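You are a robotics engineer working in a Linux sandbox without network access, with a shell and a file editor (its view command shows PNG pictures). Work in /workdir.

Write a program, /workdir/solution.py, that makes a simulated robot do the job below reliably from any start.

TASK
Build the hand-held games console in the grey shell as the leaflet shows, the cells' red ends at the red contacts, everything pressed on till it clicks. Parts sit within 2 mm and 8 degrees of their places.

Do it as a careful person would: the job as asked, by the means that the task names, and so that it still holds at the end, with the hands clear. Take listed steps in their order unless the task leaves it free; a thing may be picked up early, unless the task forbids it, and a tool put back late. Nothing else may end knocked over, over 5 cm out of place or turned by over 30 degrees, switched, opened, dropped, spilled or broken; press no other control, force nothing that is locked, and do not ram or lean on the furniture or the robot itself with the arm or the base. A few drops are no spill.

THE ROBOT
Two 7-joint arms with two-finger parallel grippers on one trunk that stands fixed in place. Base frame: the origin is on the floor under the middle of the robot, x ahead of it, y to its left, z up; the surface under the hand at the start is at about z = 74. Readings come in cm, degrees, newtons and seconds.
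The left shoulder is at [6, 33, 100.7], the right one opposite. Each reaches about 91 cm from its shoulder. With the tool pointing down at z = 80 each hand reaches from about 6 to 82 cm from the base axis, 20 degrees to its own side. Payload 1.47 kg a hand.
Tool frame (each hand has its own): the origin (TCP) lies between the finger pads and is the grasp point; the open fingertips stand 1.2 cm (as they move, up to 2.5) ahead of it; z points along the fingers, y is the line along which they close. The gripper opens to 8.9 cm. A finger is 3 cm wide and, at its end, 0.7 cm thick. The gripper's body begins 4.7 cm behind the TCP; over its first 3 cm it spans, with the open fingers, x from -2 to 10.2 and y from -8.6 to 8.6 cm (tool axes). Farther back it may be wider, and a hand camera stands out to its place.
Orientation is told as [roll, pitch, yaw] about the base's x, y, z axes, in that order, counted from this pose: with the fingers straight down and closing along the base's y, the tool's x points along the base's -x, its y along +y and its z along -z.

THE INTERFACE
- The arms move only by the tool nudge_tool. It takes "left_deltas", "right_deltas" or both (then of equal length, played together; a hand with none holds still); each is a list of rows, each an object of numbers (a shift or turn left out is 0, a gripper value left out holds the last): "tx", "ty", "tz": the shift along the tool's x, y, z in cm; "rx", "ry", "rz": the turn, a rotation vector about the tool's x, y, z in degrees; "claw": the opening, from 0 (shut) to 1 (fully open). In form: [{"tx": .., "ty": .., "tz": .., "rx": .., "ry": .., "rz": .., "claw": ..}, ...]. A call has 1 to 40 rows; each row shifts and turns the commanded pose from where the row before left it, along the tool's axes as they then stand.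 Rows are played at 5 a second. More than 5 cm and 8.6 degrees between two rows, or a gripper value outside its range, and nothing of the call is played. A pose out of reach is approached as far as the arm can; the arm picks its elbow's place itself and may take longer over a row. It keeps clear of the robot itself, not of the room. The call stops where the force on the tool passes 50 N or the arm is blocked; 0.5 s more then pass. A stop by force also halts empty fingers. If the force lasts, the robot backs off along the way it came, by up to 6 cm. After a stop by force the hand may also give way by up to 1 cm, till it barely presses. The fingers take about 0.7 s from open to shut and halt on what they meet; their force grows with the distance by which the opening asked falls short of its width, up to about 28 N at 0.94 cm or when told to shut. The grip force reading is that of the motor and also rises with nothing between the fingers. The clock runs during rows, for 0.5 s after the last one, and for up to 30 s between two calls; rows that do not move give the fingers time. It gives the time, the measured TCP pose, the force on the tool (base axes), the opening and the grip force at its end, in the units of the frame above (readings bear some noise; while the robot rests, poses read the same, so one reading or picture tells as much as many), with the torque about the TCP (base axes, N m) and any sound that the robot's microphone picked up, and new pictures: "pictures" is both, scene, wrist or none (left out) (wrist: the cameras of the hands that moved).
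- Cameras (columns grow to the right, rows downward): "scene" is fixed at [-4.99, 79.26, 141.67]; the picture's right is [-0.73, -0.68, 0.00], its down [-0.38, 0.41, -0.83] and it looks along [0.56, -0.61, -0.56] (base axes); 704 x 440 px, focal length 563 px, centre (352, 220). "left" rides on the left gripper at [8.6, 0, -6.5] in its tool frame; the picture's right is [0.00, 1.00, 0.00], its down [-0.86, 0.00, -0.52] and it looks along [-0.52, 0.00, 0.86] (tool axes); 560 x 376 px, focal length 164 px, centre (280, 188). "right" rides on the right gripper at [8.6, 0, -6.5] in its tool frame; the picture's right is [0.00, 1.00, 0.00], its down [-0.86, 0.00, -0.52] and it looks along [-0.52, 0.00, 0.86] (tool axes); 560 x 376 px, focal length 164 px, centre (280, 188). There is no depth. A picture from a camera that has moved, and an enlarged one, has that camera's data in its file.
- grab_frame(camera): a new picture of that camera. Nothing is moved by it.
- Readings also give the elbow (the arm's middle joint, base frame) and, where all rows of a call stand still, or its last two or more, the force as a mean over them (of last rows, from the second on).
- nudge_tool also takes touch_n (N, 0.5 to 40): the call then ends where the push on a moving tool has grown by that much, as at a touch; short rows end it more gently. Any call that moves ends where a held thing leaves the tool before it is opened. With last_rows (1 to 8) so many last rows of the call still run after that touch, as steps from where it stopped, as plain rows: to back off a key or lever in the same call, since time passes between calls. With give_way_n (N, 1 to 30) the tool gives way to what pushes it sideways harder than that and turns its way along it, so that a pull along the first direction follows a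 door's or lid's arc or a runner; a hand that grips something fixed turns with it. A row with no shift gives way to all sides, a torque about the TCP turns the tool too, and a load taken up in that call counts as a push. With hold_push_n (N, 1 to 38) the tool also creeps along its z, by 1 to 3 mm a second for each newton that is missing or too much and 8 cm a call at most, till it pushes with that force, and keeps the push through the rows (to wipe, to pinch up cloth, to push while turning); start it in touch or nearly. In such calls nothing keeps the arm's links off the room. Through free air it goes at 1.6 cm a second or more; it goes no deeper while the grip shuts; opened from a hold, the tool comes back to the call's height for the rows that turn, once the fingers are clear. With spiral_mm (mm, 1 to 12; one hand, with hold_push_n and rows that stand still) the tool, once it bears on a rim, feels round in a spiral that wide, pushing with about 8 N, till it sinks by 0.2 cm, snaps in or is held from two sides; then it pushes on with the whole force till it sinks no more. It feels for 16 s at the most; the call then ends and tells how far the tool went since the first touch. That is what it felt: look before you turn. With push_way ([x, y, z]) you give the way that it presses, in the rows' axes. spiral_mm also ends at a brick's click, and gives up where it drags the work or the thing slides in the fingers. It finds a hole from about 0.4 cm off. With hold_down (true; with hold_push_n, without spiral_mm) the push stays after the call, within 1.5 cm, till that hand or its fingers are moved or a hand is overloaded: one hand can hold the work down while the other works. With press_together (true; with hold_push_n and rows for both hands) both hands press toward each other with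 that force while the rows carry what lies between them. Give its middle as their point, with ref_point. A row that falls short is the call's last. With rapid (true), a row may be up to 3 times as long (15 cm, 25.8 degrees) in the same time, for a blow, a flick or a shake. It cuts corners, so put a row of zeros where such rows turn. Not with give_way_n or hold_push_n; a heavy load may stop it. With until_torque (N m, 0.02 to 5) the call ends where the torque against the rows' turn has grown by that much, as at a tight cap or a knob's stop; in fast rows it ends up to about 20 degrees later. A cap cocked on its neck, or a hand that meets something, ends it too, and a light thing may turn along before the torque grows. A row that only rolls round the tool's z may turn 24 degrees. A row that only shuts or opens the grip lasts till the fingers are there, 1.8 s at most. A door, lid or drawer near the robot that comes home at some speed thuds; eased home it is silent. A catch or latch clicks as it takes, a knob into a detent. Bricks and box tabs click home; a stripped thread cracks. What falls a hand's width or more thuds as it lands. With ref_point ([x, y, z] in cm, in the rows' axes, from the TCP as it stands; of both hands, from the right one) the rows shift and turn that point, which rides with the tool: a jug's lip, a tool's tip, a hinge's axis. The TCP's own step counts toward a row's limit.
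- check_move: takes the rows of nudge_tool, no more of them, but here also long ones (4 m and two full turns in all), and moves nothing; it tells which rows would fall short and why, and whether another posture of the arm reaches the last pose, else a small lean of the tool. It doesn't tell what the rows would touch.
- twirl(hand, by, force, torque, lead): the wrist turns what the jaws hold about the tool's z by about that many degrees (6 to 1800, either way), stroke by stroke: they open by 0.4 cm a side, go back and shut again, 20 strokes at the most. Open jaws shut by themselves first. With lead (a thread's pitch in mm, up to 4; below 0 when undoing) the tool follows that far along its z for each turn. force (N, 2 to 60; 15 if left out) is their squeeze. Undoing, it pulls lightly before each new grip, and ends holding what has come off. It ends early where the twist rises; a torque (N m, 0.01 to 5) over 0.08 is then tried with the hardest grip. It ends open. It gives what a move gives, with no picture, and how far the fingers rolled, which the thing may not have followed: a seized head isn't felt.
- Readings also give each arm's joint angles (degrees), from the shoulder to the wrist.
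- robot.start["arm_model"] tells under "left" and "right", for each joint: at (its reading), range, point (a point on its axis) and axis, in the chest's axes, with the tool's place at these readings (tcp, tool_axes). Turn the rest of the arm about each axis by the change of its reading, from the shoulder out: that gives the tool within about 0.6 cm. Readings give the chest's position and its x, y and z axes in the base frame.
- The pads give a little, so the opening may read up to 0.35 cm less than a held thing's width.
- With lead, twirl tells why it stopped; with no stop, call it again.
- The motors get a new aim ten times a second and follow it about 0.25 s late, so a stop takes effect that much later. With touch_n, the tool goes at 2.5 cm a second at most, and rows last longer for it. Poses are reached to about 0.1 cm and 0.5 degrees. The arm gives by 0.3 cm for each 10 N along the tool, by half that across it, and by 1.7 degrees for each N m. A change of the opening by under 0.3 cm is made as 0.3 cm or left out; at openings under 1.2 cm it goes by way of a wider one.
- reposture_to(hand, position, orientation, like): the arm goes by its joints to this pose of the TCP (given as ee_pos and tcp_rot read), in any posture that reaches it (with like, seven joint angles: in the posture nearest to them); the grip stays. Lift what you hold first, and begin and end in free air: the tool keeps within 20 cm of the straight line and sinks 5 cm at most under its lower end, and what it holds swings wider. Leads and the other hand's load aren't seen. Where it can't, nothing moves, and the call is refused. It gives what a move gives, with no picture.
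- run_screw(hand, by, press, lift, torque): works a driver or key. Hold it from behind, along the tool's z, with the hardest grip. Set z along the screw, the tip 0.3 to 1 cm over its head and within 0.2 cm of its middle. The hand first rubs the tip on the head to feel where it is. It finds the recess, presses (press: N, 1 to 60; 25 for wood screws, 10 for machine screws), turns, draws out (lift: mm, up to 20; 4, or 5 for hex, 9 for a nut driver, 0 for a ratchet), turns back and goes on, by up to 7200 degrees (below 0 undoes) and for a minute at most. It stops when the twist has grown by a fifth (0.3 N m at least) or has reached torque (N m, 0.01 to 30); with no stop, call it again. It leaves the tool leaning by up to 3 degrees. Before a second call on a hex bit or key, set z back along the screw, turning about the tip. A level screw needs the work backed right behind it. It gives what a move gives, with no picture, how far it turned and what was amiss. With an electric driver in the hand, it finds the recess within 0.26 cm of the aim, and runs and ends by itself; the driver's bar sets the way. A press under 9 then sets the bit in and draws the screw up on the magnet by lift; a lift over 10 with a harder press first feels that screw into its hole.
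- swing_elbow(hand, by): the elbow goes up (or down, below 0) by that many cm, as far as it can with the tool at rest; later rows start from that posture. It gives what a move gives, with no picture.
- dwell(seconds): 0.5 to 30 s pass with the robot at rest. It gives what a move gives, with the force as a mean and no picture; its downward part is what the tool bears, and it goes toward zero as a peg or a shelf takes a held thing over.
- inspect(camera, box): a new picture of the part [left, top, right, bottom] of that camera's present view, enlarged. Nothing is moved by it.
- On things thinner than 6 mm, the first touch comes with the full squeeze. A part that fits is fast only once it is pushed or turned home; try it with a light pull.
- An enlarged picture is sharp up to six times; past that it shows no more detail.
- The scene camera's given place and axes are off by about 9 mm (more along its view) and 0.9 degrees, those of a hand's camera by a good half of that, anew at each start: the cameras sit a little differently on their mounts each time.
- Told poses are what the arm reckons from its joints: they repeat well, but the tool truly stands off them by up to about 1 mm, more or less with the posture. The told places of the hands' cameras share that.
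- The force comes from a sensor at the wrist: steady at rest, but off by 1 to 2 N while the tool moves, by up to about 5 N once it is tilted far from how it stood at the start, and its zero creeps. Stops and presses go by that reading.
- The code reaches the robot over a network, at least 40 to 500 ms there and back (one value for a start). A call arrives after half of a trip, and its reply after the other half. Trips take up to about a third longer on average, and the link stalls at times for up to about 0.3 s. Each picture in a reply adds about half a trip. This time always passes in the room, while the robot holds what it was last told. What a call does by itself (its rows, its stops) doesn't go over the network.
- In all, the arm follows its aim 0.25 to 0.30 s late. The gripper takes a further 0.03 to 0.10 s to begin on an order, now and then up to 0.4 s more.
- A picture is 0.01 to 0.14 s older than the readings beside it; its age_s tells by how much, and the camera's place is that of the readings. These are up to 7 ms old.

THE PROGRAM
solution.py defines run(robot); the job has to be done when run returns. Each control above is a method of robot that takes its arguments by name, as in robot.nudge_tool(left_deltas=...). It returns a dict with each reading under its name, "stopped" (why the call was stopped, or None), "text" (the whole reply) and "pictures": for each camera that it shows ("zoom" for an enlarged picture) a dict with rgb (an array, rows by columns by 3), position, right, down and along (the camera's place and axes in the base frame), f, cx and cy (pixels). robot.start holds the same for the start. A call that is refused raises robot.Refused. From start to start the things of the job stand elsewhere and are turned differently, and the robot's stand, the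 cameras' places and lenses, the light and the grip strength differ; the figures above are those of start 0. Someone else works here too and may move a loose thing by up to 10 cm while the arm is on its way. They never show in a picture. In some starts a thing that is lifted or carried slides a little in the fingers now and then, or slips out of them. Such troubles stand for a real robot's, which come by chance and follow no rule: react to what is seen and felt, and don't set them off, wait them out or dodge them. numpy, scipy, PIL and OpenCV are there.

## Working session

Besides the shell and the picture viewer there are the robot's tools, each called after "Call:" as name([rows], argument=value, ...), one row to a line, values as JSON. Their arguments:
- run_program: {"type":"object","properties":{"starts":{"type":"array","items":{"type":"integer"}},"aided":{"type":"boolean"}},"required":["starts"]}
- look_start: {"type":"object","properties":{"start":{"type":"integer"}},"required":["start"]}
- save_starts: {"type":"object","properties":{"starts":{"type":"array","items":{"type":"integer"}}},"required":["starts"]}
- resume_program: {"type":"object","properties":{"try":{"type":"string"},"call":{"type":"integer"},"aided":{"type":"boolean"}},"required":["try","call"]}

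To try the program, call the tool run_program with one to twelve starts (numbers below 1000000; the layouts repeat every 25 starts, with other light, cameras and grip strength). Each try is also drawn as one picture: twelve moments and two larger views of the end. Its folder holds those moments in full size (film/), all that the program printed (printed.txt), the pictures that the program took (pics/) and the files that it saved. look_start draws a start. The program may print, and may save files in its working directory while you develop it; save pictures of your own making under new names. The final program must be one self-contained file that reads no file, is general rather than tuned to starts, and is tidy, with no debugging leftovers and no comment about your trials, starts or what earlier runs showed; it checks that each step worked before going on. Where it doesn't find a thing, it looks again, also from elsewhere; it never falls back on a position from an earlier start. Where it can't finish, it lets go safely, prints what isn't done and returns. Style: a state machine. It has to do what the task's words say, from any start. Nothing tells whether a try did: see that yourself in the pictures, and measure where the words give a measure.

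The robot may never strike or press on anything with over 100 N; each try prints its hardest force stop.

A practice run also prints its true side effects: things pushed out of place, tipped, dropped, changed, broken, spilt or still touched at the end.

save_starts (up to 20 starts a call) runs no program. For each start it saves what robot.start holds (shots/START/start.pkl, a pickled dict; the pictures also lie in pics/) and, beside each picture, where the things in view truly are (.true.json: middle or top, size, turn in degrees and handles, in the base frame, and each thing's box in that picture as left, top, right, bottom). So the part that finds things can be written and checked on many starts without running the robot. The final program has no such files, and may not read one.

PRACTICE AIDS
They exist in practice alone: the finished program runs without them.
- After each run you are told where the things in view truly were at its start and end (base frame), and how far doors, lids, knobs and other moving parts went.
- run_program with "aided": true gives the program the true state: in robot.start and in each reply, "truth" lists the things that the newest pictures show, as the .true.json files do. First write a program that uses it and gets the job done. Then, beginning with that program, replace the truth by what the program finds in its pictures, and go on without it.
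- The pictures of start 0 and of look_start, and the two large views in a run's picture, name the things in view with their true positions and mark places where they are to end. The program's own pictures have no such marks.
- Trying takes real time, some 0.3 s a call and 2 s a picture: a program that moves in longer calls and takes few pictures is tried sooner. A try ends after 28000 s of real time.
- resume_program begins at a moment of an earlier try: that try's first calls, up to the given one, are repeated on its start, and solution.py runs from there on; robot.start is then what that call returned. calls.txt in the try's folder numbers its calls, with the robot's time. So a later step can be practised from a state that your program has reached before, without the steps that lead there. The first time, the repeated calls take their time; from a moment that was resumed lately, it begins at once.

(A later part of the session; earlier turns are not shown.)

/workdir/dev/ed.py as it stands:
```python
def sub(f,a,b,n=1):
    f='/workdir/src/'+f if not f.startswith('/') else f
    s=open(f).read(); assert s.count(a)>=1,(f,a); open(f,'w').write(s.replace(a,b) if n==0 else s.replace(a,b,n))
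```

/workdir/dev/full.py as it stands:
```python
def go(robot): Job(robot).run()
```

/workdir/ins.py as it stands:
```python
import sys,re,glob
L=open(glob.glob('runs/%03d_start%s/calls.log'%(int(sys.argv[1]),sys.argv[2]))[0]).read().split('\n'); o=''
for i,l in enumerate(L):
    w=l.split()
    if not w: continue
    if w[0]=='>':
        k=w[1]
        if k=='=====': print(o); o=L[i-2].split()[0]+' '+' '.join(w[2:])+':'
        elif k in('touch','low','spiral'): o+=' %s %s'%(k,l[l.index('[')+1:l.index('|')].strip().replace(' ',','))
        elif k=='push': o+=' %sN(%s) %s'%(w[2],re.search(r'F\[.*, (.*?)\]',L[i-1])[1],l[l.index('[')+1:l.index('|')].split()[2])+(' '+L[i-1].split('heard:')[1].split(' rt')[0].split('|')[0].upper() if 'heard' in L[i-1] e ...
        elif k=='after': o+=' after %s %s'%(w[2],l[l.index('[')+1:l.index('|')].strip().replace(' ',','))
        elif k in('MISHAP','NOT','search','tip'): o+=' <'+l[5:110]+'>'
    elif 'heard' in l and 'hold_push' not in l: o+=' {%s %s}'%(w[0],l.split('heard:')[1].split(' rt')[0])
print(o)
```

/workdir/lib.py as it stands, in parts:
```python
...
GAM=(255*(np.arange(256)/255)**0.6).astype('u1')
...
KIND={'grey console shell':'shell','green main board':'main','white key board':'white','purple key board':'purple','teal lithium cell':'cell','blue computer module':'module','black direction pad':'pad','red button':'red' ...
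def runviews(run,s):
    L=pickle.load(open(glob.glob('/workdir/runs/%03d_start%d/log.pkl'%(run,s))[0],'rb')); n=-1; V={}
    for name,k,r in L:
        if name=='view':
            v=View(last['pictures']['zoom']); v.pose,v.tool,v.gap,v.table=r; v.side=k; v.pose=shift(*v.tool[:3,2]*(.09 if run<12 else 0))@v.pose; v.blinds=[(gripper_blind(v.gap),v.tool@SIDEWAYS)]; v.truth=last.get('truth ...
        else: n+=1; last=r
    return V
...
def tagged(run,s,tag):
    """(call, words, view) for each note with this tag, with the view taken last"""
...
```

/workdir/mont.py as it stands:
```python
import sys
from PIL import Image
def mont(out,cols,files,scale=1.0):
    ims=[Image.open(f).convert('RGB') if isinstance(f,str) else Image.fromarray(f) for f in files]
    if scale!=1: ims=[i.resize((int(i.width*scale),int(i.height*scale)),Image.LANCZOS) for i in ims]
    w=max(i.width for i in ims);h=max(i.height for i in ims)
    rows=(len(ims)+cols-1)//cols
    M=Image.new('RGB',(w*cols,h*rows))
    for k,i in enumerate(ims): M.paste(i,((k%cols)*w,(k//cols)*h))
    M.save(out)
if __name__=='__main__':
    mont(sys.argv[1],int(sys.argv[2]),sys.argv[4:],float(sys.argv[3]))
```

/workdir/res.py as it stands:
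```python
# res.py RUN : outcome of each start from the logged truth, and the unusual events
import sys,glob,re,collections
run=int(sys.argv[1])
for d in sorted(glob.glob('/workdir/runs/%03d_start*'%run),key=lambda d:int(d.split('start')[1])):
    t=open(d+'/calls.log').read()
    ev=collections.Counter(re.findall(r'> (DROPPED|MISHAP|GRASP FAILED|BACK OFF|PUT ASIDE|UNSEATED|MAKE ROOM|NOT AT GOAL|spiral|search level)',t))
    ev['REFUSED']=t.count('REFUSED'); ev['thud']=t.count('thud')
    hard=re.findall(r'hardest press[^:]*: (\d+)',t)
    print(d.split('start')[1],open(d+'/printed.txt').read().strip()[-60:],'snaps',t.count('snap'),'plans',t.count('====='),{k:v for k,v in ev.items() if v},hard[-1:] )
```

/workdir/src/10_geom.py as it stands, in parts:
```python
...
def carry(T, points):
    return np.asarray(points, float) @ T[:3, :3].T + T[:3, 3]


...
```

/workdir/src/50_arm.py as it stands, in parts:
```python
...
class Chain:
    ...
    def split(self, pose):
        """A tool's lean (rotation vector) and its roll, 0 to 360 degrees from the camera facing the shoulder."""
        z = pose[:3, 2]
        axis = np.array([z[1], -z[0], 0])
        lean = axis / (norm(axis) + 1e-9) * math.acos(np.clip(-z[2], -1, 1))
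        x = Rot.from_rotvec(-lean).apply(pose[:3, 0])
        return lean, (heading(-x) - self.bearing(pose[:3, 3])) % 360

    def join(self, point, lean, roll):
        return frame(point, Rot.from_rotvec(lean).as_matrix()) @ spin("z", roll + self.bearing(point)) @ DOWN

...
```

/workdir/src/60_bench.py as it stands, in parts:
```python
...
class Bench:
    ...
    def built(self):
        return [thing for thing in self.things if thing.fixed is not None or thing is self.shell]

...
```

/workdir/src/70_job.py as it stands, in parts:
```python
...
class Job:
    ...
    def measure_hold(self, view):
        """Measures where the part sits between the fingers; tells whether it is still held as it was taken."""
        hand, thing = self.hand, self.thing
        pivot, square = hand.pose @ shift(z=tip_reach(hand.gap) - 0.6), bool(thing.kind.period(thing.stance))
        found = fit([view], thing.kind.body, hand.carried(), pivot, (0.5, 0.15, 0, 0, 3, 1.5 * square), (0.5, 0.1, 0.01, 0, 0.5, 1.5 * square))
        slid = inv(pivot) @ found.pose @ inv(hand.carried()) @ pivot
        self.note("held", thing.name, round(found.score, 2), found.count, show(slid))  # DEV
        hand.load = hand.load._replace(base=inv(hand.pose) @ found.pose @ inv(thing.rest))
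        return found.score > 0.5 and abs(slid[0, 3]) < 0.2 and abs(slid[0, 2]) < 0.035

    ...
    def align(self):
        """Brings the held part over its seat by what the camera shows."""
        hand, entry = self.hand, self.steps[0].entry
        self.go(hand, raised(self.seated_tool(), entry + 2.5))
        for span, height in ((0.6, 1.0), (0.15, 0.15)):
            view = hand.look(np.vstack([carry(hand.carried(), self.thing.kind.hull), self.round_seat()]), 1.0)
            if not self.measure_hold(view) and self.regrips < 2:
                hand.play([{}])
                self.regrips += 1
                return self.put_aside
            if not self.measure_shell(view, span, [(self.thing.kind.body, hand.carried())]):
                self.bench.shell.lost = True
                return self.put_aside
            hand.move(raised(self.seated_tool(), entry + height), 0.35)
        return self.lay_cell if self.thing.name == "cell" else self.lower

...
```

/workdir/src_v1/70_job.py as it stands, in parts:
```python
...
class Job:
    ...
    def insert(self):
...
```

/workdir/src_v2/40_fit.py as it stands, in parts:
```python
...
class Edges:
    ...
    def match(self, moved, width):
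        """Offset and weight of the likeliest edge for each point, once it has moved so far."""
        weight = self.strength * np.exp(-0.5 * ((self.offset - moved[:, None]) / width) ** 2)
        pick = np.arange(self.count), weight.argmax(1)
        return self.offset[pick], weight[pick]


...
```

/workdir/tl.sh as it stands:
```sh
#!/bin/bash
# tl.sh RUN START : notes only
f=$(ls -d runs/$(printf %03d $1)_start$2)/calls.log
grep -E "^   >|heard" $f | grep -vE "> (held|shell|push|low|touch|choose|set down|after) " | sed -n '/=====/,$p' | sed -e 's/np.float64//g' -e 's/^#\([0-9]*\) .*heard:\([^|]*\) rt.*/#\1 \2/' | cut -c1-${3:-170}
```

```bash
cd /workdir; grep -E "> (held|shell |PUT|DROP|BACK|spiral|touch|push)|left the tool" runs/017_start31/calls.log | awk '/held main/,/held module/' | cut -c1-200 | head -24; echo; grep -B2 "PUT ASIDE" runs/017_start{31,27,28}/calls.log | grep -h held | cut -c1-200; grep -B8 DROPPED runs/017_start31/calls.log | cut -c1-260
```

```text
   > held main 0.61 311 [0.08 0.01 0.01 | -0.0 2.5 -0.3]
   > PUT ASIDE [62.00 10.00 74.00 | -0.0 -0.0 -90.0]
   > held main 0.63 314 [0.06 0.02 0.01 | -0.0 2.1 -0.2]
   > PUT ASIDE [60.00 10.00 74.00 | -0.0 -0.0 -90.0]
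   > held main 0.74 326 [-0.04 0.01 -0.00 | -0.0 -0.4 0.0]
   > shell 0.59 435 [-0.01 0.02 0.00 | -0.0 -0.0 0.3]
   > held main 0.6 337 [0.49 -0.02 0.00 | -0.0 -0.4 -0.6]
   > shell 0.53 405 [-0.02 0.04 0.00 | -0.0 0.0 0.1]
   > touch [0.09 0.06 0.89 | 0.2 -0.3 0.3]
   > push 6 [0.17 0.13 0.80 | -0.1 -0.5 0.3]
#153 t233.2 nudge {'hold_push_n': 10, 'spiral_mm': 2} l n5 [40.42, 3.88, 79.42] [-0.1, 0.9, -90.5] F[-0.3, 0.9, -0.3] g0.00/23 J3 1 J7 131 the left tool went since the first touch: [0.25, 0.4, -0.39] 
   > DROPPED main
   > held main 0.74 331 [0.09 -0.00 0.01 | 0.0 -1.1 -0.2]
   > shell 0.5 585 [0.25 -0.31 0.00 | -0.0 0.0 0.2]
   > held main 0.76 331 [-0.01 0.00 0.01 | 0.0 -0.4 -0.1]
   > shell 0.59 456 [0.08 -0.00 0.00 | -0.0 -0.0 0.1]
   > touch [-0.05 0.04 0.16 | -0.1 0.1 -0.1]
   > push 6 [-0.07 0.04 0.14 | -0.2 -0.1 -0.1]
   > push 14 [-0.09 0.06 0.14 | -0.2 -0.1 -0.1]
   > push 2 [-0.05 0.02 0.14 | -0.1 0.0 -0.1]
   > held module 0.71 163 [0.04 -0.02 0.00 | 0.0 0.8 -0.6]

runs/017_start31/calls.log-   > held main 0.61 311 [0.08 0.01 0.01 | -0.0 2.5 -0.3]
runs/017_start31/calls.log-   > held main 0.63 314 [0.06 0.02 0.01 | -0.0 2.1 -0.2]
runs/017_start31/calls.log-   > held purple 0.74 350 [-0.01 -0.00 0.01 | 0.0 2.9 0.1]
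runs/017_start31/calls.log-   > held orange 0.61 212 [0.07 0.02 0.01 | 0.0 2.0 0.4]
runs/017_start31/calls.log-   > held orange 0.58 213 [-0.02 0.01 0.01 | 0.0 2.1 0.2]
runs/017_start31/calls.log-   > held screen 0.63 458 [-0.25 -0.00 -0.03 | 0.0 0.3 0.0]
runs/017_start31/calls.log-   > held screen 0.66 458 [-0.24 -0.01 -0.03 | 0.0 0.4 0.4]
runs/017_start27/calls.log-   > held purple 0.64 374 [0.23 0.00 0.00 | 0.0 -1.2 0.0]
runs/017_start28/calls.log-   > held pad 0.47 205 [0.04 -0.00 0.00 | 0.0 -0.3 -0.4]
   > held main 0.6 337 [0.49 -0.02 0.00 | -0.0 -0.4 -0.6]
   > shell 0.53 405 [-0.02 0.04 0.00 | -0.0 0.0 0.1]
#150 t227.3 nudge  l n3 [40.1, 3.5, 79.94] [0.0, 0.7, -90.3] F[-0.7, 1.5, 3.5] g3.39/28 J3 1 J7 132  rt2.0
#151 t228.4 nudge {'touch_n': 3} l n6 [40.09, 3.54, 79.92] [0.1, 0.5, -90.4] F[0.2, 0.7, -0.9] g3.39/28 J3 1 J7 132 stopped in row 3 (left hand): the force on the tool changed by as much as was asked; the commanded pose now lies on the row's line, as far along
   > touch [0.09 0.06 0.89 | 0.2 -0.3 0.3]
#152 t230.0 nudge {'hold_push_n': 6} l n5 [40.17, 3.47, 79.83] [-0.2, 0.3, -90.4] F[-0.5, 0.8, 6.2] g3.39/28 J3 2 J7 131  rt2.6
   > push 6 [0.17 0.13 0.80 | -0.1 -0.5 0.3]
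#153 t233.2 nudge {'hold_push_n': 10, 'spiral_mm': 2} l n5 [40.42, 3.88, 79.42] [-0.1, 0.9, -90.5] F[-0.3, 0.9, -0.3] g0.00/23 J3 1 J7 131 the left tool went since the first touch: [0.25, 0.4, -0.39] | stopped in row 5 (left hand): the held thing left the tool
   > DROPPED main
```

```bash
cd /workdir; cat > t.py <<'E'
import re,glob,collections,numpy as np
H=collections.defaultdict(list)
for f in glob.glob('runs/017_*/calls.log'):
    for l in open(f):
        m=re.match(r'   > held (\w+) ([\d.]+) (\d+) \[(.*) \| (.*)\]',l)
        if m: H[m[1]].append([float(m[2])]+[float(x) for x in (m[4]+' '+m[5]).split()])
np.set_printoptions(precision=2,suppress=True)
for k,v in H.items():
    v=np.array(v); print('%-7s'%k,len(v),'score',np.percentile(v[:,0],[0,10,50]),'|x|',np.percentile(abs(v[:,1]),[50,90,100]),'|ry|',np.percentile(abs(v[:,5]),[50,90,100]),'|rz|',np.percentile(abs(v[:,6]),[50,90,100]))
E
python t.py
```

```text
cell    36 score [0.53 0.57 0.71] |x| [0.04 0.12 0.16] |ry| [0.1 0.7 1.4] |rz| [0.15 0.7  1.1 ]
main    22 score [0.6  0.64 0.74] |x| [0.03 0.09 0.49] |ry| [0.4  1.08 2.5 ] |rz| [0.1  0.39 0.6 ]
module  18 score [0.62 0.65 0.7 ] |x| [0.01 0.09 0.12] |ry| [0.45 1.09 2.  ] |rz| [0.15 0.53 0.6 ]
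white   18 score [0.57 0.62 0.69] |x| [0.01 0.05 0.08] |ry| [0.2  0.43 0.6 ] |rz| [0.1 0.4 0.5]
purple  18 score [0.64 0.69 0.74] |x| [0.02 0.13 0.23] |ry| [0.2  0.99 2.9 ] |rz| [0.1  0.23 0.4 ]
yellow  16 score [0.63 0.65 0.71] |x| [0.02 0.13 0.15] |ry| [0.1 0.2 0.2] |rz| [0. 0. 0.]
red     16 score [0.73 0.74 0.78] |x| [0.03 0.1  0.14] |ry| [0.1 0.2 0.2] |rz| [0. 0. 0.]
pad     17 score [0.47 0.56 0.61] |x| [0.01 0.1  0.11] |ry| [0.2 0.3 0.3] |rz| [0.2  0.48 0.9 ]
orange  18 score [0.54 0.56 0.66] |x| [0.02 0.08 0.12] |ry| [0.5  2.03 2.5 ] |rz| [0.25 0.83 1.8 ]
cream   20 score [0.52 0.55 0.69] |x| [0.01 0.1  0.14] |ry| [0.1  0.92 1.2 ] |rz| [0.1 0.4 0.6]
screen  18 score [0.63 0.67 0.77] |x| [0.01 0.11 0.25] |ry| [0.15 0.4  0.8 ] |rz| [0.05 0.3  0.4 ]
cap     32 score [0.55 0.62 0.69] |x| [0.01 0.09 0.18] |ry| [0.2  0.39 0.8 ] |rz| [0. 0. 0.]
```

```bash
cd /workdir; cat > t.py <<'E'
from lib import *
L=tagged(17,31,'held'); ims=[]
for n,w,v in L:
    if w[0]=='main' and len(ims)<4 or w[0]=='screen' and len(ims)<6:
        t=[t for t in v.truth if KIND.get(t['name'])==w[0]]; 
        print(n,' '.join(w),t and (np.round(carry(inv(v.tool),t[0]['centre']),2),t[0]['tilt'],t[0]['yaw']))
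        ims.append(GAM[v.rgb])
mont('v/a.png',3,ims,.8)
E
python t.py; sed -n '/^#14[0-9] /,/^#151/p' runs/017_start31/calls.log | cut -c1-170 | head -24
```

```text
115 main 0.61 311 [0.08 0.01 0.01 | -0.0 2.5 -0.3] (array([-0.31, -0.1 ,  2.44]), 2, -91.0)
131 main 0.63 314 [0.06 0.02 0.01 | -0.0 2.1 -0.2] (array([-0.25, -0.01,  2.43]), 2, -90.0)
147 main 0.74 326 [-0.04 0.01 -0.00 | -0.0 -0.4 0.0] (array([-0.29, -0.03,  2.35]), 0, -91.0)
149 main 0.6 337 [0.49 -0.02 0.00 | -0.0 -0.4 -0.6] (array([-0.31, -0.04,  2.52]), 3, -90.0)
549 screen 0.63 458 [-0.25 -0.00 -0.03 | 0.0 0.3 0.0] (array([ 0.08, -0.05,  1.64]), 0, 90.0)
565 screen 0.66 458 [-0.24 -0.01 -0.03 | 0.0 0.4 0.4] (array([ 0.05, -0.11,  1.7 ]), 0, 90.0)
#140 t215.1 inspe {'camera': 'left'} rt1.1
   > relocate main [('u', 0.79, 0.77), ('u', 0.61, 0.69), ('u', 0.79, 0.77)] [0.05 0.04 -0.00 | 0.0 0.0 0.3]
#141 t216.8 nudge  l n3 [59.96, 10.03, 79.23] [0.1, -0.2, -90.1] F[-0.4, 0.9, -0.4] g4.93/0 J3 -2 J7 112  rt1.6
#142 t218.6 nudge {'touch_n': 6} l n6 [59.98, 10.09, 76.7] [-0.1, 0.1, -89.7] F[-0.1, 0.9, -0.3] g4.93/0 J3 -2 J7 112  rt1.9
#143 t219.8 nudge  l n1 [59.99, 10.09, 76.73] [-0.1, 0.1, -89.7] F[-0.2, 0.8, -0.2] g3.46/28 J3 -2 J7 112  rt2.0
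#144 t221.1 nudge  l n3 [59.99, 10.1, 78.19] [-0.1, 0.1, -89.7] F[0.1, 0.6, -1.0] g3.46/28 J3 -2 J7 112  rt2.0
   > weight main 0.6
#145 t222.3 nudge  l n3 [59.99, 10.1, 80.68] [-0.1, 0.1, -89.7] F[-0.2, 0.9, -1.1] g3.46/28 J3 -3 J7 112  rt1.6
#146 t223.8 repos  l n0 [39.91, 4.05, 82.06] [-0.2, 0.2, -90.5] F[-0.3, 0.7, -0.7] g3.46/28 J3 1 J7 130  rt2.4
#147 t223.8 inspe {'camera': 'left'} rt0.9
   > held main 0.74 326 [-0.04 0.01 -0.00 | -0.0 -0.4 0.0]
   > shell 0.59 435 [-0.01 0.02 0.00 | -0.0 -0.0 0.3]
#148 t225.7 nudge  l n5 [40.05, 4.07, 80.55] [-0.1, 0.3, -90.2] F[-0.1, 0.9, -0.8] g3.39/27 J3 1 J7 131  rt2.0
#149 t225.7 inspe {'camera': 'left'} rt1.1
   > held main 0.6 337 [0.49 -0.02 0.00 | -0.0 -0.4 -0.6]
   > shell 0.53 405 [-0.02 0.04 0.00 | -0.0 0.0 0.1]
#150 t227.3 nudge  l n3 [40.1, 3.5, 79.94] [0.0, 0.7, -90.3] F[-0.7, 1.5, 3.5] g3.39/28 J3 1 J7 132  rt2.0
#151 t228.4 nudge {'touch_n': 3} l n6 [40.09, 3.54, 79.92] [0.1, 0.5, -90.4] F[0.2, 0.7, -0.9] g3.39/28 J3 1 J7 132 stopped in row 3 (left hand): the force on the tool ch
```

View /workdir/v/a.png

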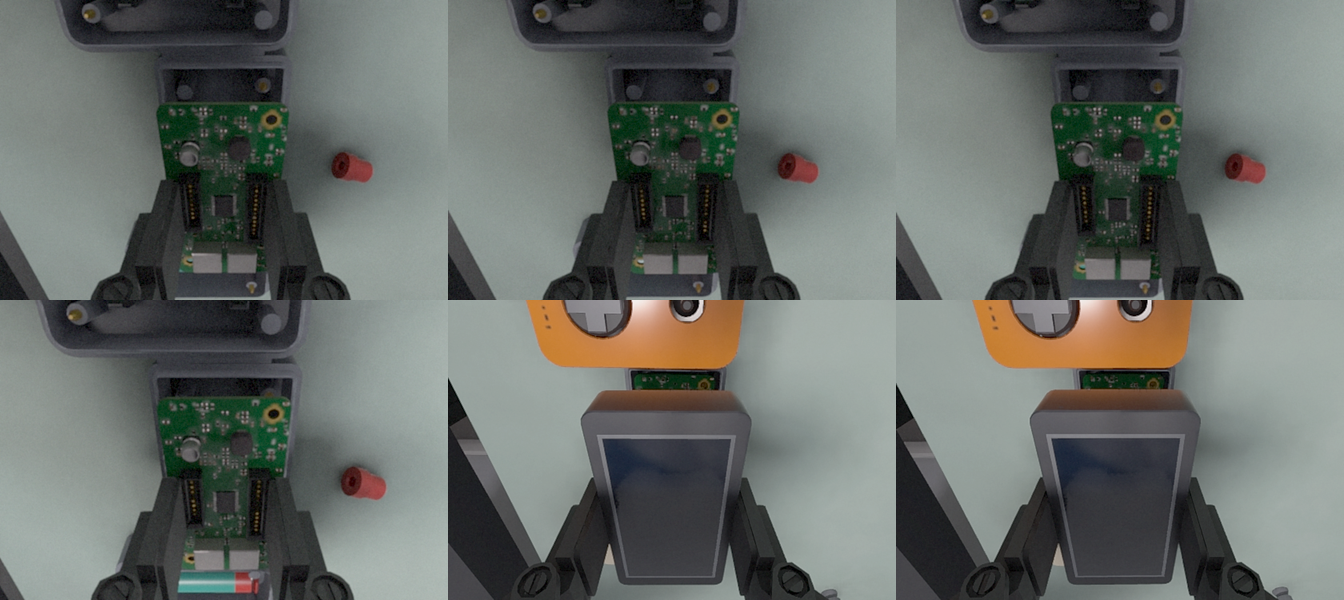

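```bash
cd /workdir; python - <<'E'
import sys; sys.path.insert(0,'dev')
from ed import sub
f='70_job.py'
sub(f,'''"""Measures where the part sits between the fingers; tells whether it is still held as it was taken."""''','''"""Measures where the part sits between the fingers; tells how far it has slid, 1 being the most that is harmless."""''')
sub(f,"return found.score > 0.5 and abs(slid[0, 3]) < 0.2 and abs(slid[0, 2]) < 0.035","return max(abs(slid[0, 3]) / 0.2, abs(slid[0, 2]) / 0.04, (0.65 - found.score) / 0.18)")
sub(f,"if not self.measure_hold(view) and self.regrips < 2:","if self.measure_hold(view) > (1 if self.regrips < 2 else 1.7) and self.regrips < 5:")
E
./mk.sh dev/full.py; ./tl.sh 17 35 150 | grep -B3 -A6 DROPPED; grep -h -B4 DROPPED runs/017_start{35,27}/calls.log | cut -c1-200
```

```text
   > ===== right cell seat left 0.8
   > relocate cell [('l', 0.98, 0.91), ('l', 0.32, 0.85), ('l', 0.98, 0.91)] [-0.01 0.11 -0.00 | -0.0 -0.0 -0.4]
   > weight cell 0.8
   > DROPPED cell
   > search level cell False lying [58.90 43.28 74.00 | -0.0 0.0 141.3]
   > search cell False lying [58.86 43.35 74.00 | 0.0 0.0 141.3]
   > ===== right cell seat left 0.6
   > relocate cell [('l', 0.87, 0.89), ('l', 0.28, 0.83), ('l', 0.87, 0.89)] [0.07 0.01 0.40 | 0.0 -0.0 0.2]
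   > weight cell 0.7
#93  snap
--
   > ===== right thumb cap stage left 1.1
   > relocate cap [('u', 0.84, 0.5), ('u', 0.84, 0.5)] [-0.25 0.21 0.00 | -0.0 -0.0 -0.0]
   > weight cap 0.0
   > DROPPED cap
   > search level cap False inverted [59.31 23.65 74.00 | 0.0 -0.0 -0.0]
   > search cap False inverted [59.31 23.65 74.00 | 0.0 -0.0 -0.0]
   > ===== right thumb cap stage left 0.1
   > relocate cap [('i', 0.73, 0.4), ('u', 0.83, 0.65), ('l', 0.74, 0.44), ('l', 0.69, 0.33), ('i', 0.73, 0.4)] [-0.01 0.05 0.00 | -0.0 0.0 0.0]
   > ===== right thumb cap seat left 0.4
   > relocate cap [('u', 0.85, 0.55), ('u', 0.85, 0.55), ('l', 0.74, 0.34), ('l', 0.69, 0.26), ('i', 0.73, 0.31)] [0.01 0.02 0.00 | -0.0 -0.0 0.0]
#67 t120.9 nudge  l n3 [57.92, 56.65, 78.43] [-0.2, -0.3, -20.0] F[0.6, -0.2, -0.3] g1.80/27 J3 -2 J7 134  rt2.2
   > weight cell 0.8
#68 t122.0 nudge  l n2 [57.92, 56.67, 80.89] [-0.2, -0.4, -20.0] F[0.5, 0.3, -0.6] g1.80/28 J3 -3 J7 134  rt1.8
#69 t124.0 repos  l n0 [57.4, 42.31, 82.06] [-0.3, -0.3, -74.7] F[-1.6, -1.8, -0.2] g0.00/22 J3 -0 J7 94 stopped (left hand): the held thing left the tool; the commanded pose is now the measured one r
   > DROPPED cell
--
#444 t698.5 nudge  l n3 [75.66, 9.57, 78.2] [0.2, 9.8, 164.7] F[0.6, 1.2, 0.6] g1.87/27 J3 0 J7 4  rt1.5
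   > weight cap 0.0
#445 t700.6 nudge  l n3 [75.69, 9.61, 80.73] [0.2, 9.8, 164.7] F[0.4, 1.3, 0.6] g1.87/28 J3 0 J7 4  rt2.4
#446 t702.9 repos  l n0 [56.54, 26.13, 81.23] [0.6, 9.5, 113.2] F[-1.8, 2.2, 0.4] g0.00/21 J3 1 J7 -73 stopped (left hand): the held thing left the tool; the commanded pose is now the measured one rt3
   > DROPPED cap
--
#45 t91.1 nudge  l n1 [66.22, 40.9, 76.98] [-0.3, -0.1, -89.3] F[0.1, 0.1, 0.1] g1.80/28 J3 -0 J7 83  rt1.5
#46 t92.4 nudge  l n3 [66.26, 40.9, 78.57] [-0.2, -0.1, -89.3] F[0.1, 0.1, -0.6] g1.80/28 J3 -0 J7 83  rt1.6
   > weight cell 0.8
#47 t93.9 nudge  l n2 [66.23, 40.91, 80.82] [-0.2, -0.1, -89.3] F[0.1, 0.1, -0.2] g0.00/20 J3 -0 J7 83 stopped in row 2 (left hand): the held thing left the tool; the commanded pose is now the measure
   > DROPPED cell
```

Call:
run_program(starts=[32,34,31,59,61,54,56,60], aided=true)

```text
start 32: the program ran to its end; ended at 712 s after 412 calls; force stops 0; side effects: none; picture: runs/019_start32/film.png
truly, at the start (base frame, cm): grey console shell middle [50.0, 5.3, 75.4], turned 150.0 degrees; green main board middle [73.4, 20.2, 74.4], turned -65.0 degrees; white key board middle [62.4, 23.2, 75.3], turned 13.0 degrees; purple key board middle [84.0, -18.7, 75.3], turned 143.0 degrees; teal lithium cell middle [34.0, 38.2, 74.9], turned 104.0 degrees; teal lithium cell middle [50.0, 23.0, 74.9], turned 35.0 degrees; blue computer module middle [50.9, -21.8, 74.7], turned -21.0 degrees; black direction pad middle [75.9, 46.7, 74.9], turned -166.0 degrees; red button middle [47.1, -15.8, 74.7], turned 146.0 degrees; yellow button middle [66.2, 3.8, 74.7], turned 137.0 degrees; orange grip cover middle [63.7, 38.1, 75.0], turned -25.0 degrees; cream grip cover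 middle [68.5, -18.1, 75.0], turned 27.0 degrees; black screen cover middle [72.9, -3.5, 75.0], turned -95.0 degrees; grey thumb cap middle [53.5, 34.2, 74.8], turned 164.0 degrees; grey thumb cap middle [60.8, -9.6, 74.8], turned -163.0 degrees; cream cell rest middle [53.8, 42.0, 74.5], turned -90.0 degrees
truly, at the end (base frame, cm): grey console shell middle [42.8, 4.2, 75.4], turned 171.0 degrees; green main board middle [42.5, 2.5, 76.7], turned 171.0 degrees; white key board middle [51.1, 2.9, 77.6], turned 171.0 degrees; purple key board middle [34.4, 5.6, 77.6], turned 171.0 degrees; teal lithium cell middle [34.4, 5.6, 75.2], turned 170.0 degrees; teal lithium cell middle [51.2, 2.9, 75.2], turned 171.0 degrees; blue computer module middle [42.5, 2.5, 77.2], turned 171.0 degrees; black direction pad middle [51.4, 4.5, 77.7], turned 172.0 degrees; red button middle [33.6, 6.4, 77.7], turned -32.0 degrees; yellow button middle [35.6, 7.5, 77.7], turned -39.0 degrees; orange grip cover middle [51.2, 2.9, 77.3], turned 171.0 degrees; cream grip cover middle [34.4, 5.6, 77.3], turned 171.0 degrees; black screen cover middle [42.5, 2.6, 77.3], turned -9.0 degrees; grey thumb cap middle [34.1, 3.4, 79.1], turned 171.0 degrees; grey thumb cap middle [50.8, 0.7, 79.1], turned -141.0 degrees; cream cell rest middle [53.8, 42.0, 74.5], turned -90.0 degrees
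The console is built.

start 34: the program ran to its end; ended at 698 s after 461 calls; force stops 0; side effects: none; picture: runs/019_start34/film.png
truly, at the start (base frame, cm): grey console shell middle [67.9, 13.0, 75.4], turned -89.0 degrees; green main board middle [56.8, 11.7, 74.4], turned -79.0 degrees; white key board middle [72.7, 32.6, 75.3], turned 80.0 degrees; purple key board middle [47.4, 24.2, 75.3], turned -109.0 degrees; teal lithium cell middle [45.4, 37.5, 74.9], turned 17.0 degrees; teal lithium cell middle [68.3, 42.3, 74.9], turned 173.0 degrees; blue computer module middle [45.6, -8.0, 74.7], turned -71.0 degrees; black direction pad middle [72.7, 51.5, 74.9], turned -87.0 degrees; red button middle [65.2, -9.6, 74.7], turned -91.0 degrees; yellow button middle [57.6, -13.1, 74.7], turned 64.0 degrees; orange grip cover middle [90.0, 42.3, 75.0], turned -68.0 degrees; cream grip cover middle [78.2, 11.2, 75.0], turned 11.0 degrees; black screen cover middle [73.3, -7.4, 75.0], turned -61.0 degrees; grey thumb cap middle [61.2, 28.2, 74.8], turned 140.0 degrees; grey thumb cap middle [78.3, 21.0, 74.8], turned -137.0 degrees; cream cell rest middle [58.8, 42.0, 74.5], turned -90.0 degrees
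truly, at the end (base frame, cm): grey console shell middle [42.3, 3.7, 75.4], turned 13.0 degrees; green main board middle [41.9, 5.3, 76.7], turned 13.0 degrees; white key board middle [34.1, 1.8, 77.6], turned 13.0 degrees; purple key board middle [50.6, 5.6, 77.6], turned 13.0 degrees; teal lithium cell middle [34.1, 1.8, 75.2], turned 13.0 degrees; teal lithium cell middle [50.6, 5.6, 75.2], turned 13.0 degrees; blue computer module middle [41.9, 5.3, 77.2], turned 13.0 degrees; black direction pad middle [34.4, 0.2, 77.7], turned -167.0 degrees; red button middle [51.6, 5.1, 77.7], turned 120.0 degrees; yellow button middle [50.2, 3.4, 77.7], turned 112.0 degrees; orange grip cover middle [34.1, 1.8, 77.3], turned 13.0 degrees; cream grip cover middle [50.6, 5.6, 77.3], turned 13.0 degrees; black screen cover middle [42.0, 5.4, 77.3], turned 13.0 degrees; grey thumb cap middle [33.5, 3.9, 79.1], turned 93.0 degrees; grey thumb cap middle [50.1, 7.7, 79.1], turned -64.0 degrees; cream cell rest middle [58.8, 42.0, 74.5], turned -90.0 degrees
The console is built.

start 31: the program ran to its end; ended at 678 s after 435 calls; force stops 0; side effects: none; picture: runs/019_start31/film.png
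truly, at the start (base frame, cm): grey console shell middle [65.6, 14.1, 75.4], turned -86.0 degrees; green main board middle [77.0, 17.8, 74.4], turned 102.0 degrees; white key board middle [50.3, 20.1, 75.3], turned -14.0 degrees; purple key board middle [61.3, -6.7, 75.3], turned -67.0 degrees; teal lithium cell middle [41.7, 47.5, 74.9], turned -142.0 degrees; teal lithium cell middle [50.7, 27.6, 74.9], turned -102.0 degrees; blue computer module middle [78.0, 3.9, 74.7], turned 28.0 degrees; black direction pad middle [72.5, 32.8, 74.9], turned -65.0 degrees; red button middle [47.2, 2.2, 74.7], turned -23.0 degrees; yellow button middle [56.2, -0.1, 74.7], turned -167.0 degrees; orange grip cover middle [82.4, 44.2, 75.0], turned -53.0 degrees; cream grip cover middle [82.8, -14.0, 75.0], turned 105.0 degrees; black screen cover middle [66.9, -31.7, 75.0], turned 115.0 degrees; grey thumb cap middle [77.5, 34.2, 74.8], turned -58.0 degrees; grey thumb cap middle [60.2, -21.7, 74.8], turned 59.0 degrees; cream cell rest middle [58.8, 42.0, 74.5], turned -90.0 degrees
truly, at the end (base frame, cm): grey console shell middle [38.7, 4.4, 75.4], turned -88.0 degrees; green main board middle [40.4, 4.5, 76.7], turned -88.0 degrees; white key board middle [38.3, 12.9, 77.6], turned -88.0 degrees; purple key board middle [39.0, -4.0, 77.6], turned -88.0 degrees; teal lithium cell middle [38.4, 12.9, 75.2], turned -89.0 degrees; teal lithium cell middle [39.0, -4.1, 75.2], turned -87.0 degrees; blue computer module middle [40.4, 4.5, 77.2], turned -88.0 degrees; black direction pad middle [36.7, 12.8, 77.7], turned -87.0 degrees; red button middle [38.3, -5.0, 77.7], turned 131.0 degrees; yellow button middle [36.9, -3.2, 77.7], turned 6.0 degrees; orange grip cover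 middle [38.4, 12.9, 77.3], turned -87.0 degrees; cream grip cover middle [39.0, -4.1, 77.3], turned -88.0 degrees; black screen cover middle [40.4, 4.5, 77.3], turned 92.0 degrees; grey thumb cap middle [41.2, -4.0, 79.1], turned -102.0 degrees; grey thumb cap middle [40.5, 13.0, 79.1], turned 106.0 degrees; cream cell rest middle [58.8, 42.0, 74.5], turned -90.0 degrees
The console is built.

start 59: the program ran to its end; ended at 831 s after 459 calls; force stops 0; side effects: none; picture: runs/019_start59/film.png
truly, at the start (base frame, cm): grey console shell middle [67.9, 13.0, 75.4], turned -89.0 degrees; green main board middle [56.8, 11.7, 74.4], turned -79.0 degrees; white key board middle [72.8, 32.6, 75.3], turned 80.0 degrees; purple key board middle [47.4, 24.2, 75.3], turned -109.0 degrees; teal lithium cell middle [45.4, 37.5, 74.9], turned 17.0 degrees; teal lithium cell middle [68.3, 42.3, 74.9], turned 173.0 degrees; blue computer module middle [45.6, -8.0, 74.7], turned -71.0 degrees; black direction pad middle [72.7, 51.5, 74.9], turned -87.0 degrees; red button middle [65.2, -9.6, 74.7], turned -91.0 degrees; yellow button middle [57.6, -13.1, 74.7], turned 64.0 degrees; orange grip cover middle [90.0, 42.3, 75.0], turned -68.0 degrees; cream grip cover middle [78.2, 11.2, 75.0], turned 11.0 degrees; black screen cover middle [73.3, -7.4, 75.0], turned -61.0 degrees; grey thumb cap middle [61.2, 28.2, 74.8], turned 140.0 degrees; grey thumb cap middle [78.3, 21.0, 74.8], turned -137.0 degrees; cream cell rest middle [58.8, 42.0, 74.5], turned -90.0 degrees
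truly, at the end (base frame, cm): grey console shell middle [41.8, 3.3, 75.4], turned 13.0 degrees; green main board middle [41.4, 4.9, 76.7], turned 13.0 degrees; white key board middle [33.5, 1.4, 77.6], turned 13.0 degrees; purple key board middle [50.1, 5.3, 77.6], turned 13.0 degrees; teal lithium cell middle [33.5, 1.4, 75.2], turned 13.0 degrees; teal lithium cell middle [50.1, 5.2, 75.2], turned 14.0 degrees; blue computer module middle [41.4, 4.9, 77.2], turned 13.0 degrees; black direction pad middle [33.9, -0.2, 77.7], turned -168.0 degrees; red button middle [51.1, 4.8, 77.7], turned 117.0 degrees; yellow button middle [49.7, 3.0, 77.7], turned 126.0 degrees; orange grip cover middle [33.5, 1.4, 77.3], turned 13.0 degrees; cream grip cover middle [50.1, 5.2, 77.3], turned 13.0 degrees; black screen cover middle [41.4, 5.0, 77.3], turned 13.0 degrees; grey thumb cap middle [33.0, 3.5, 79.1], turned 92.0 degrees; grey thumb cap middle [49.6, 7.4, 79.1], turned -80.0 degrees; cream cell rest middle [58.8, 42.0, 74.5], turned -90.0 degrees
The console is built.

start 61: the program ran to its end; ended at 756 s after 438 calls; force stops 0; side effects: none; picture: runs/019_start61/film.png
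truly, at the start (base frame, cm): grey console shell middle [57.8, 14.6, 75.4], turned -130.0 degrees; green main board middle [69.8, 40.6, 74.4], turned -122.0 degrees; white key board middle [56.8, 31.6, 75.3], turned -95.0 degrees; purple key board middle [66.1, -7.0, 75.3], turned -180.0 degrees; teal lithium cell middle [57.1, 54.3, 74.9], turned 97.0 degrees; teal lithium cell middle [39.9, 30.4, 74.9], turned 39.0 degrees; blue computer module middle [52.7, -2.0, 74.7], turned 16.0 degrees; black direction pad middle [73.0, 56.8, 74.9], turned 15.0 degrees; red button middle [83.5, -21.4, 74.7], turned 154.0 degrees; yellow button middle [71.2, 8.5, 74.7], turned 167.0 degrees; orange grip cover middle [85.8, 45.9, 75.0], turned -119.0 degrees; cream grip cover middle [52.3, -22.4, 75.0], turned -66.0 degrees; black screen cover middle [66.5, -24.2, 75.0], turned -48.0 degrees; grey thumb cap middle [41.4, 9.8, 74.8], turned 81.0 degrees; grey thumb cap middle [57.8, -13.2, 74.8], turned -126.0 degrees; cream cell rest middle [53.8, 42.0, 74.5], turned -90.0 degrees
truly, at the end (base frame, cm): grey console shell middle [57.7, 11.0, 75.4], turned -48.0 degrees; green main board middle [59.0, 12.1, 76.7], turned -48.0 degrees; white key board middle [51.9, 17.3, 77.6], turned -48.0 degrees; purple key board middle [63.4, 4.7, 77.6], turned -48.0 degrees; teal lithium cell middle [52.0, 17.3, 75.2], turned -48.0 degrees; teal lithium cell middle [63.4, 4.7, 75.2], turned -49.0 degrees; blue computer module middle [59.0, 12.1, 77.2], turned -48.0 degrees; black direction pad middle [50.7, 16.2, 77.7], turned -48.0 degrees; red button middle [63.5, 3.6, 77.7], turned 124.0 degrees; yellow button middle [61.2, 4.0, 77.7], turned 26.0 degrees; cream grip cover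 middle [63.4, 4.7, 77.3], turned -48.0 degrees; black screen cover middle [59.0, 12.1, 77.3], turned -48.0 degrees; grey thumb cap middle [53.6, 18.8, 79.1], turned 93.0 degrees; grey thumb cap middle [65.0, 6.2, 79.1], turned 5.0 degrees; cream cell rest middle [53.8, 42.0, 74.5], turned -90.0 degrees; blue processor module middle [54.8, 82.0, 74.8], turned -97.0 degrees
The console is built.

start 54: the program ran to its end; ended at 734 s after 440 calls; force stops 0; side effects: none; picture: runs/019_start54/film.png
truly, at the start (base frame, cm): grey console shell middle [66.8, 13.0, 75.4], turned -90.0 degrees; green main board middle [52.9, 21.8, 74.4], turned 11.0 degrees; white key board middle [77.9, 24.1, 75.3], turned 2.0 degrees; purple key board middle [57.6, -19.3, 75.3], turned 171.0 degrees; teal lithium cell middle [50.6, 47.5, 74.9], turned 70.0 degrees; teal lithium cell middle [47.3, 30.6, 74.9], turned 176.0 degrees; blue computer module middle [51.1, -3.8, 74.7], turned -12.0 degrees; black direction pad middle [57.5, 29.4, 74.9], turned -7.0 degrees; red button middle [65.6, -3.0, 74.7], turned -178.0 degrees; yellow button middle [72.4, -22.2, 74.7], turned 172.0 degrees; orange grip cover middle [81.4, 45.8, 75.0], turned -42.0 degrees; cream grip cover middle [72.4, -12.5, 75.0], turned -60.0 degrees; black screen cover middle [78.1, 1.8, 75.0], turned -91.0 degrees; grey thumb cap middle [59.7, 11.7, 74.8], turned 179.0 degrees; grey thumb cap middle [61.7, -26.3, 74.8], turned 2.0 degrees; cream cell rest middle [58.8, 42.0, 74.5], turned -90.0 degrees
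truly, at the end (base frame, cm): grey console shell middle [43.8, 4.8, 75.4], turned 18.0 degrees; green main board middle [43.3, 6.4, 76.7], turned 18.0 degrees; white key board middle [35.7, 2.2, 77.6], turned 18.0 degrees; purple key board middle [51.9, 7.3, 77.6], turned 18.0 degrees; teal lithium cell middle [35.7, 2.2, 75.2], turned 18.0 degrees; teal lithium cell middle [51.9, 7.3, 75.2], turned 18.0 degrees; blue computer module middle [43.3, 6.4, 77.2], turned 18.0 degrees; black direction pad middle [36.1, 0.6, 77.7], turned -73.0 degrees; red button middle [52.9, 6.9, 77.7], turned 14.0 degrees; yellow button middle [51.7, 5.0, 77.7], turned 71.0 degrees; orange grip cover middle [35.7, 2.2, 77.3], turned 18.0 degrees; cream grip cover middle [51.9, 7.3, 77.3], turned 17.0 degrees; black screen cover middle [43.3, 6.4, 77.3], turned -162.0 degrees; grey thumb cap middle [51.2, 9.4, 79.1], turned 167.0 degrees; grey thumb cap middle [35.0, 4.3, 79.1], turned 50.0 degrees; cream cell rest middle [58.8, 42.0, 74.5], turned -90.0 degrees
The console is built.

start 56: the program ran to its end; ended at 682 s after 438 calls; force stops 0; side effects: none; picture: runs/019_start56/film.png
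truly, at the start (base frame, cm): grey console shell middle [65.6, 14.1, 75.4], turned -86.0 degrees; green main board middle [77.0, 17.8, 74.4], turned 102.0 degrees; white key board middle [50.3, 20.1, 75.3], turned -14.0 degrees; purple key board middle [61.3, -6.7, 75.3], turned -67.0 degrees; teal lithium cell middle [41.7, 47.5, 74.9], turned -142.0 degrees; teal lithium cell middle [50.7, 27.6, 74.9], turned -102.0 degrees; blue computer module middle [78.0, 3.9, 74.7], turned 28.0 degrees; black direction pad middle [72.5, 32.8, 74.9], turned -65.0 degrees; red button middle [47.2, 2.2, 74.7], turned -23.0 degrees; yellow button middle [56.2, -0.1, 74.7], turned -167.0 degrees; orange grip cover middle [82.4, 44.2, 75.0], turned -53.0 degrees; cream grip cover middle [82.8, -14.0, 75.0], turned 105.0 degrees; black screen cover middle [66.9, -31.7, 75.0], turned 115.0 degrees; grey thumb cap middle [77.5, 34.2, 74.8], turned -58.0 degrees; grey thumb cap middle [60.2, -21.7, 74.8], turned 59.0 degrees; blue processor module middle [59.8, 82.0, 74.8], turned -97.0 degrees
truly, at the end (base frame, cm): grey console shell middle [38.1, 4.2, 75.4], turned -90.0 degrees; green main board middle [39.8, 4.3, 76.7], turned -90.0 degrees; white key board middle [38.0, 12.7, 77.6], turned -90.0 degrees; purple key board middle [38.1, -4.2, 77.6], turned -90.0 degrees; teal lithium cell middle [38.0, 12.7, 75.2], turned -90.0 degrees; teal lithium cell middle [38.1, -4.3, 75.2], turned -89.0 degrees; blue computer module middle [39.8, 4.3, 77.2], turned -90.0 degrees; black direction pad middle [36.4, 12.7, 77.7], turned -89.0 degrees; red button middle [37.4, -5.1, 77.7], turned 111.0 degrees; yellow button middle [36.0, -3.3, 77.7], turned -4.0 degrees; orange grip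 cover middle [38.0, 12.7, 77.3], turned -89.0 degrees; cream grip cover middle [38.1, -4.3, 77.3], turned -90.0 degrees; black screen cover middle [39.8, 4.3, 77.3], turned 90.0 degrees; grey thumb cap middle [40.3, -4.2, 79.1], turned -103.0 degrees; grey thumb cap middle [40.2, 12.7, 79.1], turned 103.0 degrees; cream cell rest middle [58.8, 42.0, 74.5], turned -90.0 degrees
The console is built.

start 60: the program ran to its end; ended at 920 s after 495 calls; force stops 0; side effects: none; picture: runs/019_start60/film.png
truly, at the start (base frame, cm): grey console shell middle [59.7, 15.0, 75.4], turned -124.0 degrees; green main board middle [77.8, 31.6, 74.4], turned -75.0 degrees; white key board middle [68.3, 46.0, 75.3], turned 11.0 degrees; purple key board middle [42.8, 0.7, 75.3], turned 34.0 degrees; teal lithium cell middle [57.9, 56.6, 74.9], turned 70.0 degrees; teal lithium cell middle [57.1, 39.2, 75.3], turned -127.0 degrees; blue computer module middle [48.1, -20.9, 74.7], turned 42.0 degrees; black direction pad middle [38.9, 30.5, 74.9], turned 106.0 degrees; red button middle [61.8, -9.7, 74.7], turned -24.0 degrees; yellow button middle [69.3, -9.4, 74.7], turned -161.0 degrees; orange grip cover middle [79.0, 56.0, 75.0], turned -93.0 degrees; cream grip cover middle [80.6, -23.7, 75.0], turned 19.0 degrees; black screen cover middle [76.1, 18.7, 75.0], turned -99.0 degrees; grey thumb cap middle [75.7, 9.7, 74.8], turned 46.0 degrees; grey thumb cap middle [60.8, -5.5, 74.8], turned 161.0 degrees; cream cell rest middle [58.4, 41.0, 74.5], turned -127.0 degrees
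truly, at the end (base frame, cm): grey console shell middle [42.8, 14.4, 75.4], turned -170.0 degrees; green main board middle [43.1, 12.7, 76.7], turned -170.0 degrees; white key board middle [51.2, 15.8, 77.6], turned -170.0 degrees; purple key board middle [34.5, 12.9, 77.6], turned -170.0 degrees; teal lithium cell middle [34.4, 12.9, 75.2], turned -170.0 degrees; teal lithium cell middle [51.2, 15.9, 75.2], turned -169.0 degrees; blue computer module middle [43.1, 12.7, 77.2], turned -170.0 degrees; black direction pad middle [50.9, 17.4, 77.7], turned 100.0 degrees; red button middle [33.5, 13.5, 77.7], turned 113.0 degrees; yellow button middle [35.0, 15.2, 77.7], turned 117.0 degrees; orange grip cover middle [51.2, 15.9, 77.3], turned -170.0 degrees; cream grip cover middle [34.4, 12.9, 77.3], turned -170.0 degrees; black screen cover middle [43.1, 12.7, 77.3], turned 10.0 degrees; grey thumb cap middle [34.8, 10.8, 79.1], turned -50.0 degrees; grey thumb cap middle [51.6, 13.7, 79.1], turned 155.0 degrees; cream cell rest middle [58.4, 41.0, 74.5], turned -127.0 degrees
The console is built.
```

```bash
cd /workdir; python res.py 19; grep -h -A12 "===== .* drag" runs/019*/calls.log | cut -c1-190 | head -30; grep -h calibrated runs/019*/calls.log | awk '{printf "%s ",$4}'; python ins.py 19 61 | grep orange; python - <<'E'
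from lib import *
V=runviews(19,61); v=V[max(V)]
print([(t['name'],t['centre'],t['yaw']) for t in v.truth if 'orange' in t['name']])
E
```

```text
31 The console is built. snaps 11 plans 22 {} []
32 The console is built. snaps 11 plans 20 {'search level': 1, 'spiral': 1} []
34 The console is built. snaps 11 plans 23 {'search level': 1, 'PUT ASIDE': 1} []
54 The console is built. snaps 11 plans 22 {'search level': 1} []
56 The console is built. snaps 11 plans 23 {'GRASP FAILED': 1, 'search level': 1} []
59 The console is built. snaps 11 plans 22 {'spiral': 1, 'BACK OFF': 1, 'PUT ASIDE': 1} []
60 The console is built. snaps 11 plans 25 {'search level': 1, 'spiral': 2, 'PUT ASIDE': 1} []
61 The console is built. snaps 11 plans 21 {} []
   > ===== orange grip cover drag left 8.8
#268 t394.1 repos  l n0 [62.22, 21.7, 83.48] [-8.5, 19.6, 143.0] F[-1.3, -0.5, 0.5] g3.28/0 J3 1 J7 -26  rt4.7
#269 t395.4 repos  l n0 [76.22, 32.17, 83.55] [-5.4, 31.3, 155.7] F[-1.3, -0.1, 0.7] g3.28/0 J3 1 J7 -45  rt1.4
#270 t397.2 repos  l n0 [89.75, 42.51, 83.55] [0.2, 41.8, 166.4] F[-2.0, -0.2, 0.3] g3.28/0 J3 2 J7 -45  rt1.8
#271 t398.5 nudge  l n1 [89.7, 42.42, 82.65] [-0.2, 42.1, 166.1] F[-1.8, 0.1, 0.6] g0.00/22 J3 3 J7 -46  rt1.4
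#272 t398.5 inspe {'camera': 'left'} rt0.9
   > relocate orange [('u', 0.7, 0.86), ('u', 0.65, 0.75), ('u', 0.7, 0.86), ('u', 0.65, 0.75)] [-0.04 -0.26 -0.00 | 0.0 -0.0 0.2]
#273 t400.7 nudge {'touch_n': 4} l n6 [89.42, 42.46, 79.74] [-0.2, 42.1, 166.6] F[-1.9, 0.1, 0.7] g0.00/22 J3 4 J7 -47  rt2.0
#274 t402.8 nudge {'touch_n': 2} l n7 [89.42, 42.4, 78.76] [0.0, 42.2, 166.5] F[-2.1, -0.3, 1.6] g0.00/23 J3 5 J7 -48 stopped in row 7 (left hand): the force on the tool changed by as much a
#275 t409.2 nudge {'hold_push_n': 4, 'push_way': [-0.6717205893229902, -0.0, 0.7408045962867502]} l n29 [78.31, 45.23, 77.63] [-0.1, 29.8, 166.1] F[-0.2, -0.2, 3.1] g0.00/22 J3 2 J7 -51  rt9
#276 t410.0 nudge  l n1 [78.3, 45.23, 77.61] [-0.1, 29.8, 166.1] F[-0.4, -0.3, 3.8] g0.00/22 J3 2 J7 -51  rt1.5
#277 t411.4 nudge  l n4 [78.27, 45.23, 80.43] [-0.1, 29.7, 166.1] F[-1.2, 0.2, -0.2] g0.00/22 J3 1 J7 -50  rt1.3
   > choose at 277
0.81 0.7 0.81 0.76 0.79 0.83 0.77 0.83 0.84 0.74 0.79 0.78 0.7 0.69 0.8 0.8 #299 orange grip cover stage left 3.2:
#316 orange grip cover seat left 0.4: touch -0.00,-0.05,0.14 6N(6.0) 0.13 14N(15.2) 0.08 24N(24.7) -0.01  SNAP 2N(2.6) -0.01
[('orange grip cover', [51.9, 17.4, 77.3], -48.0)]
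```

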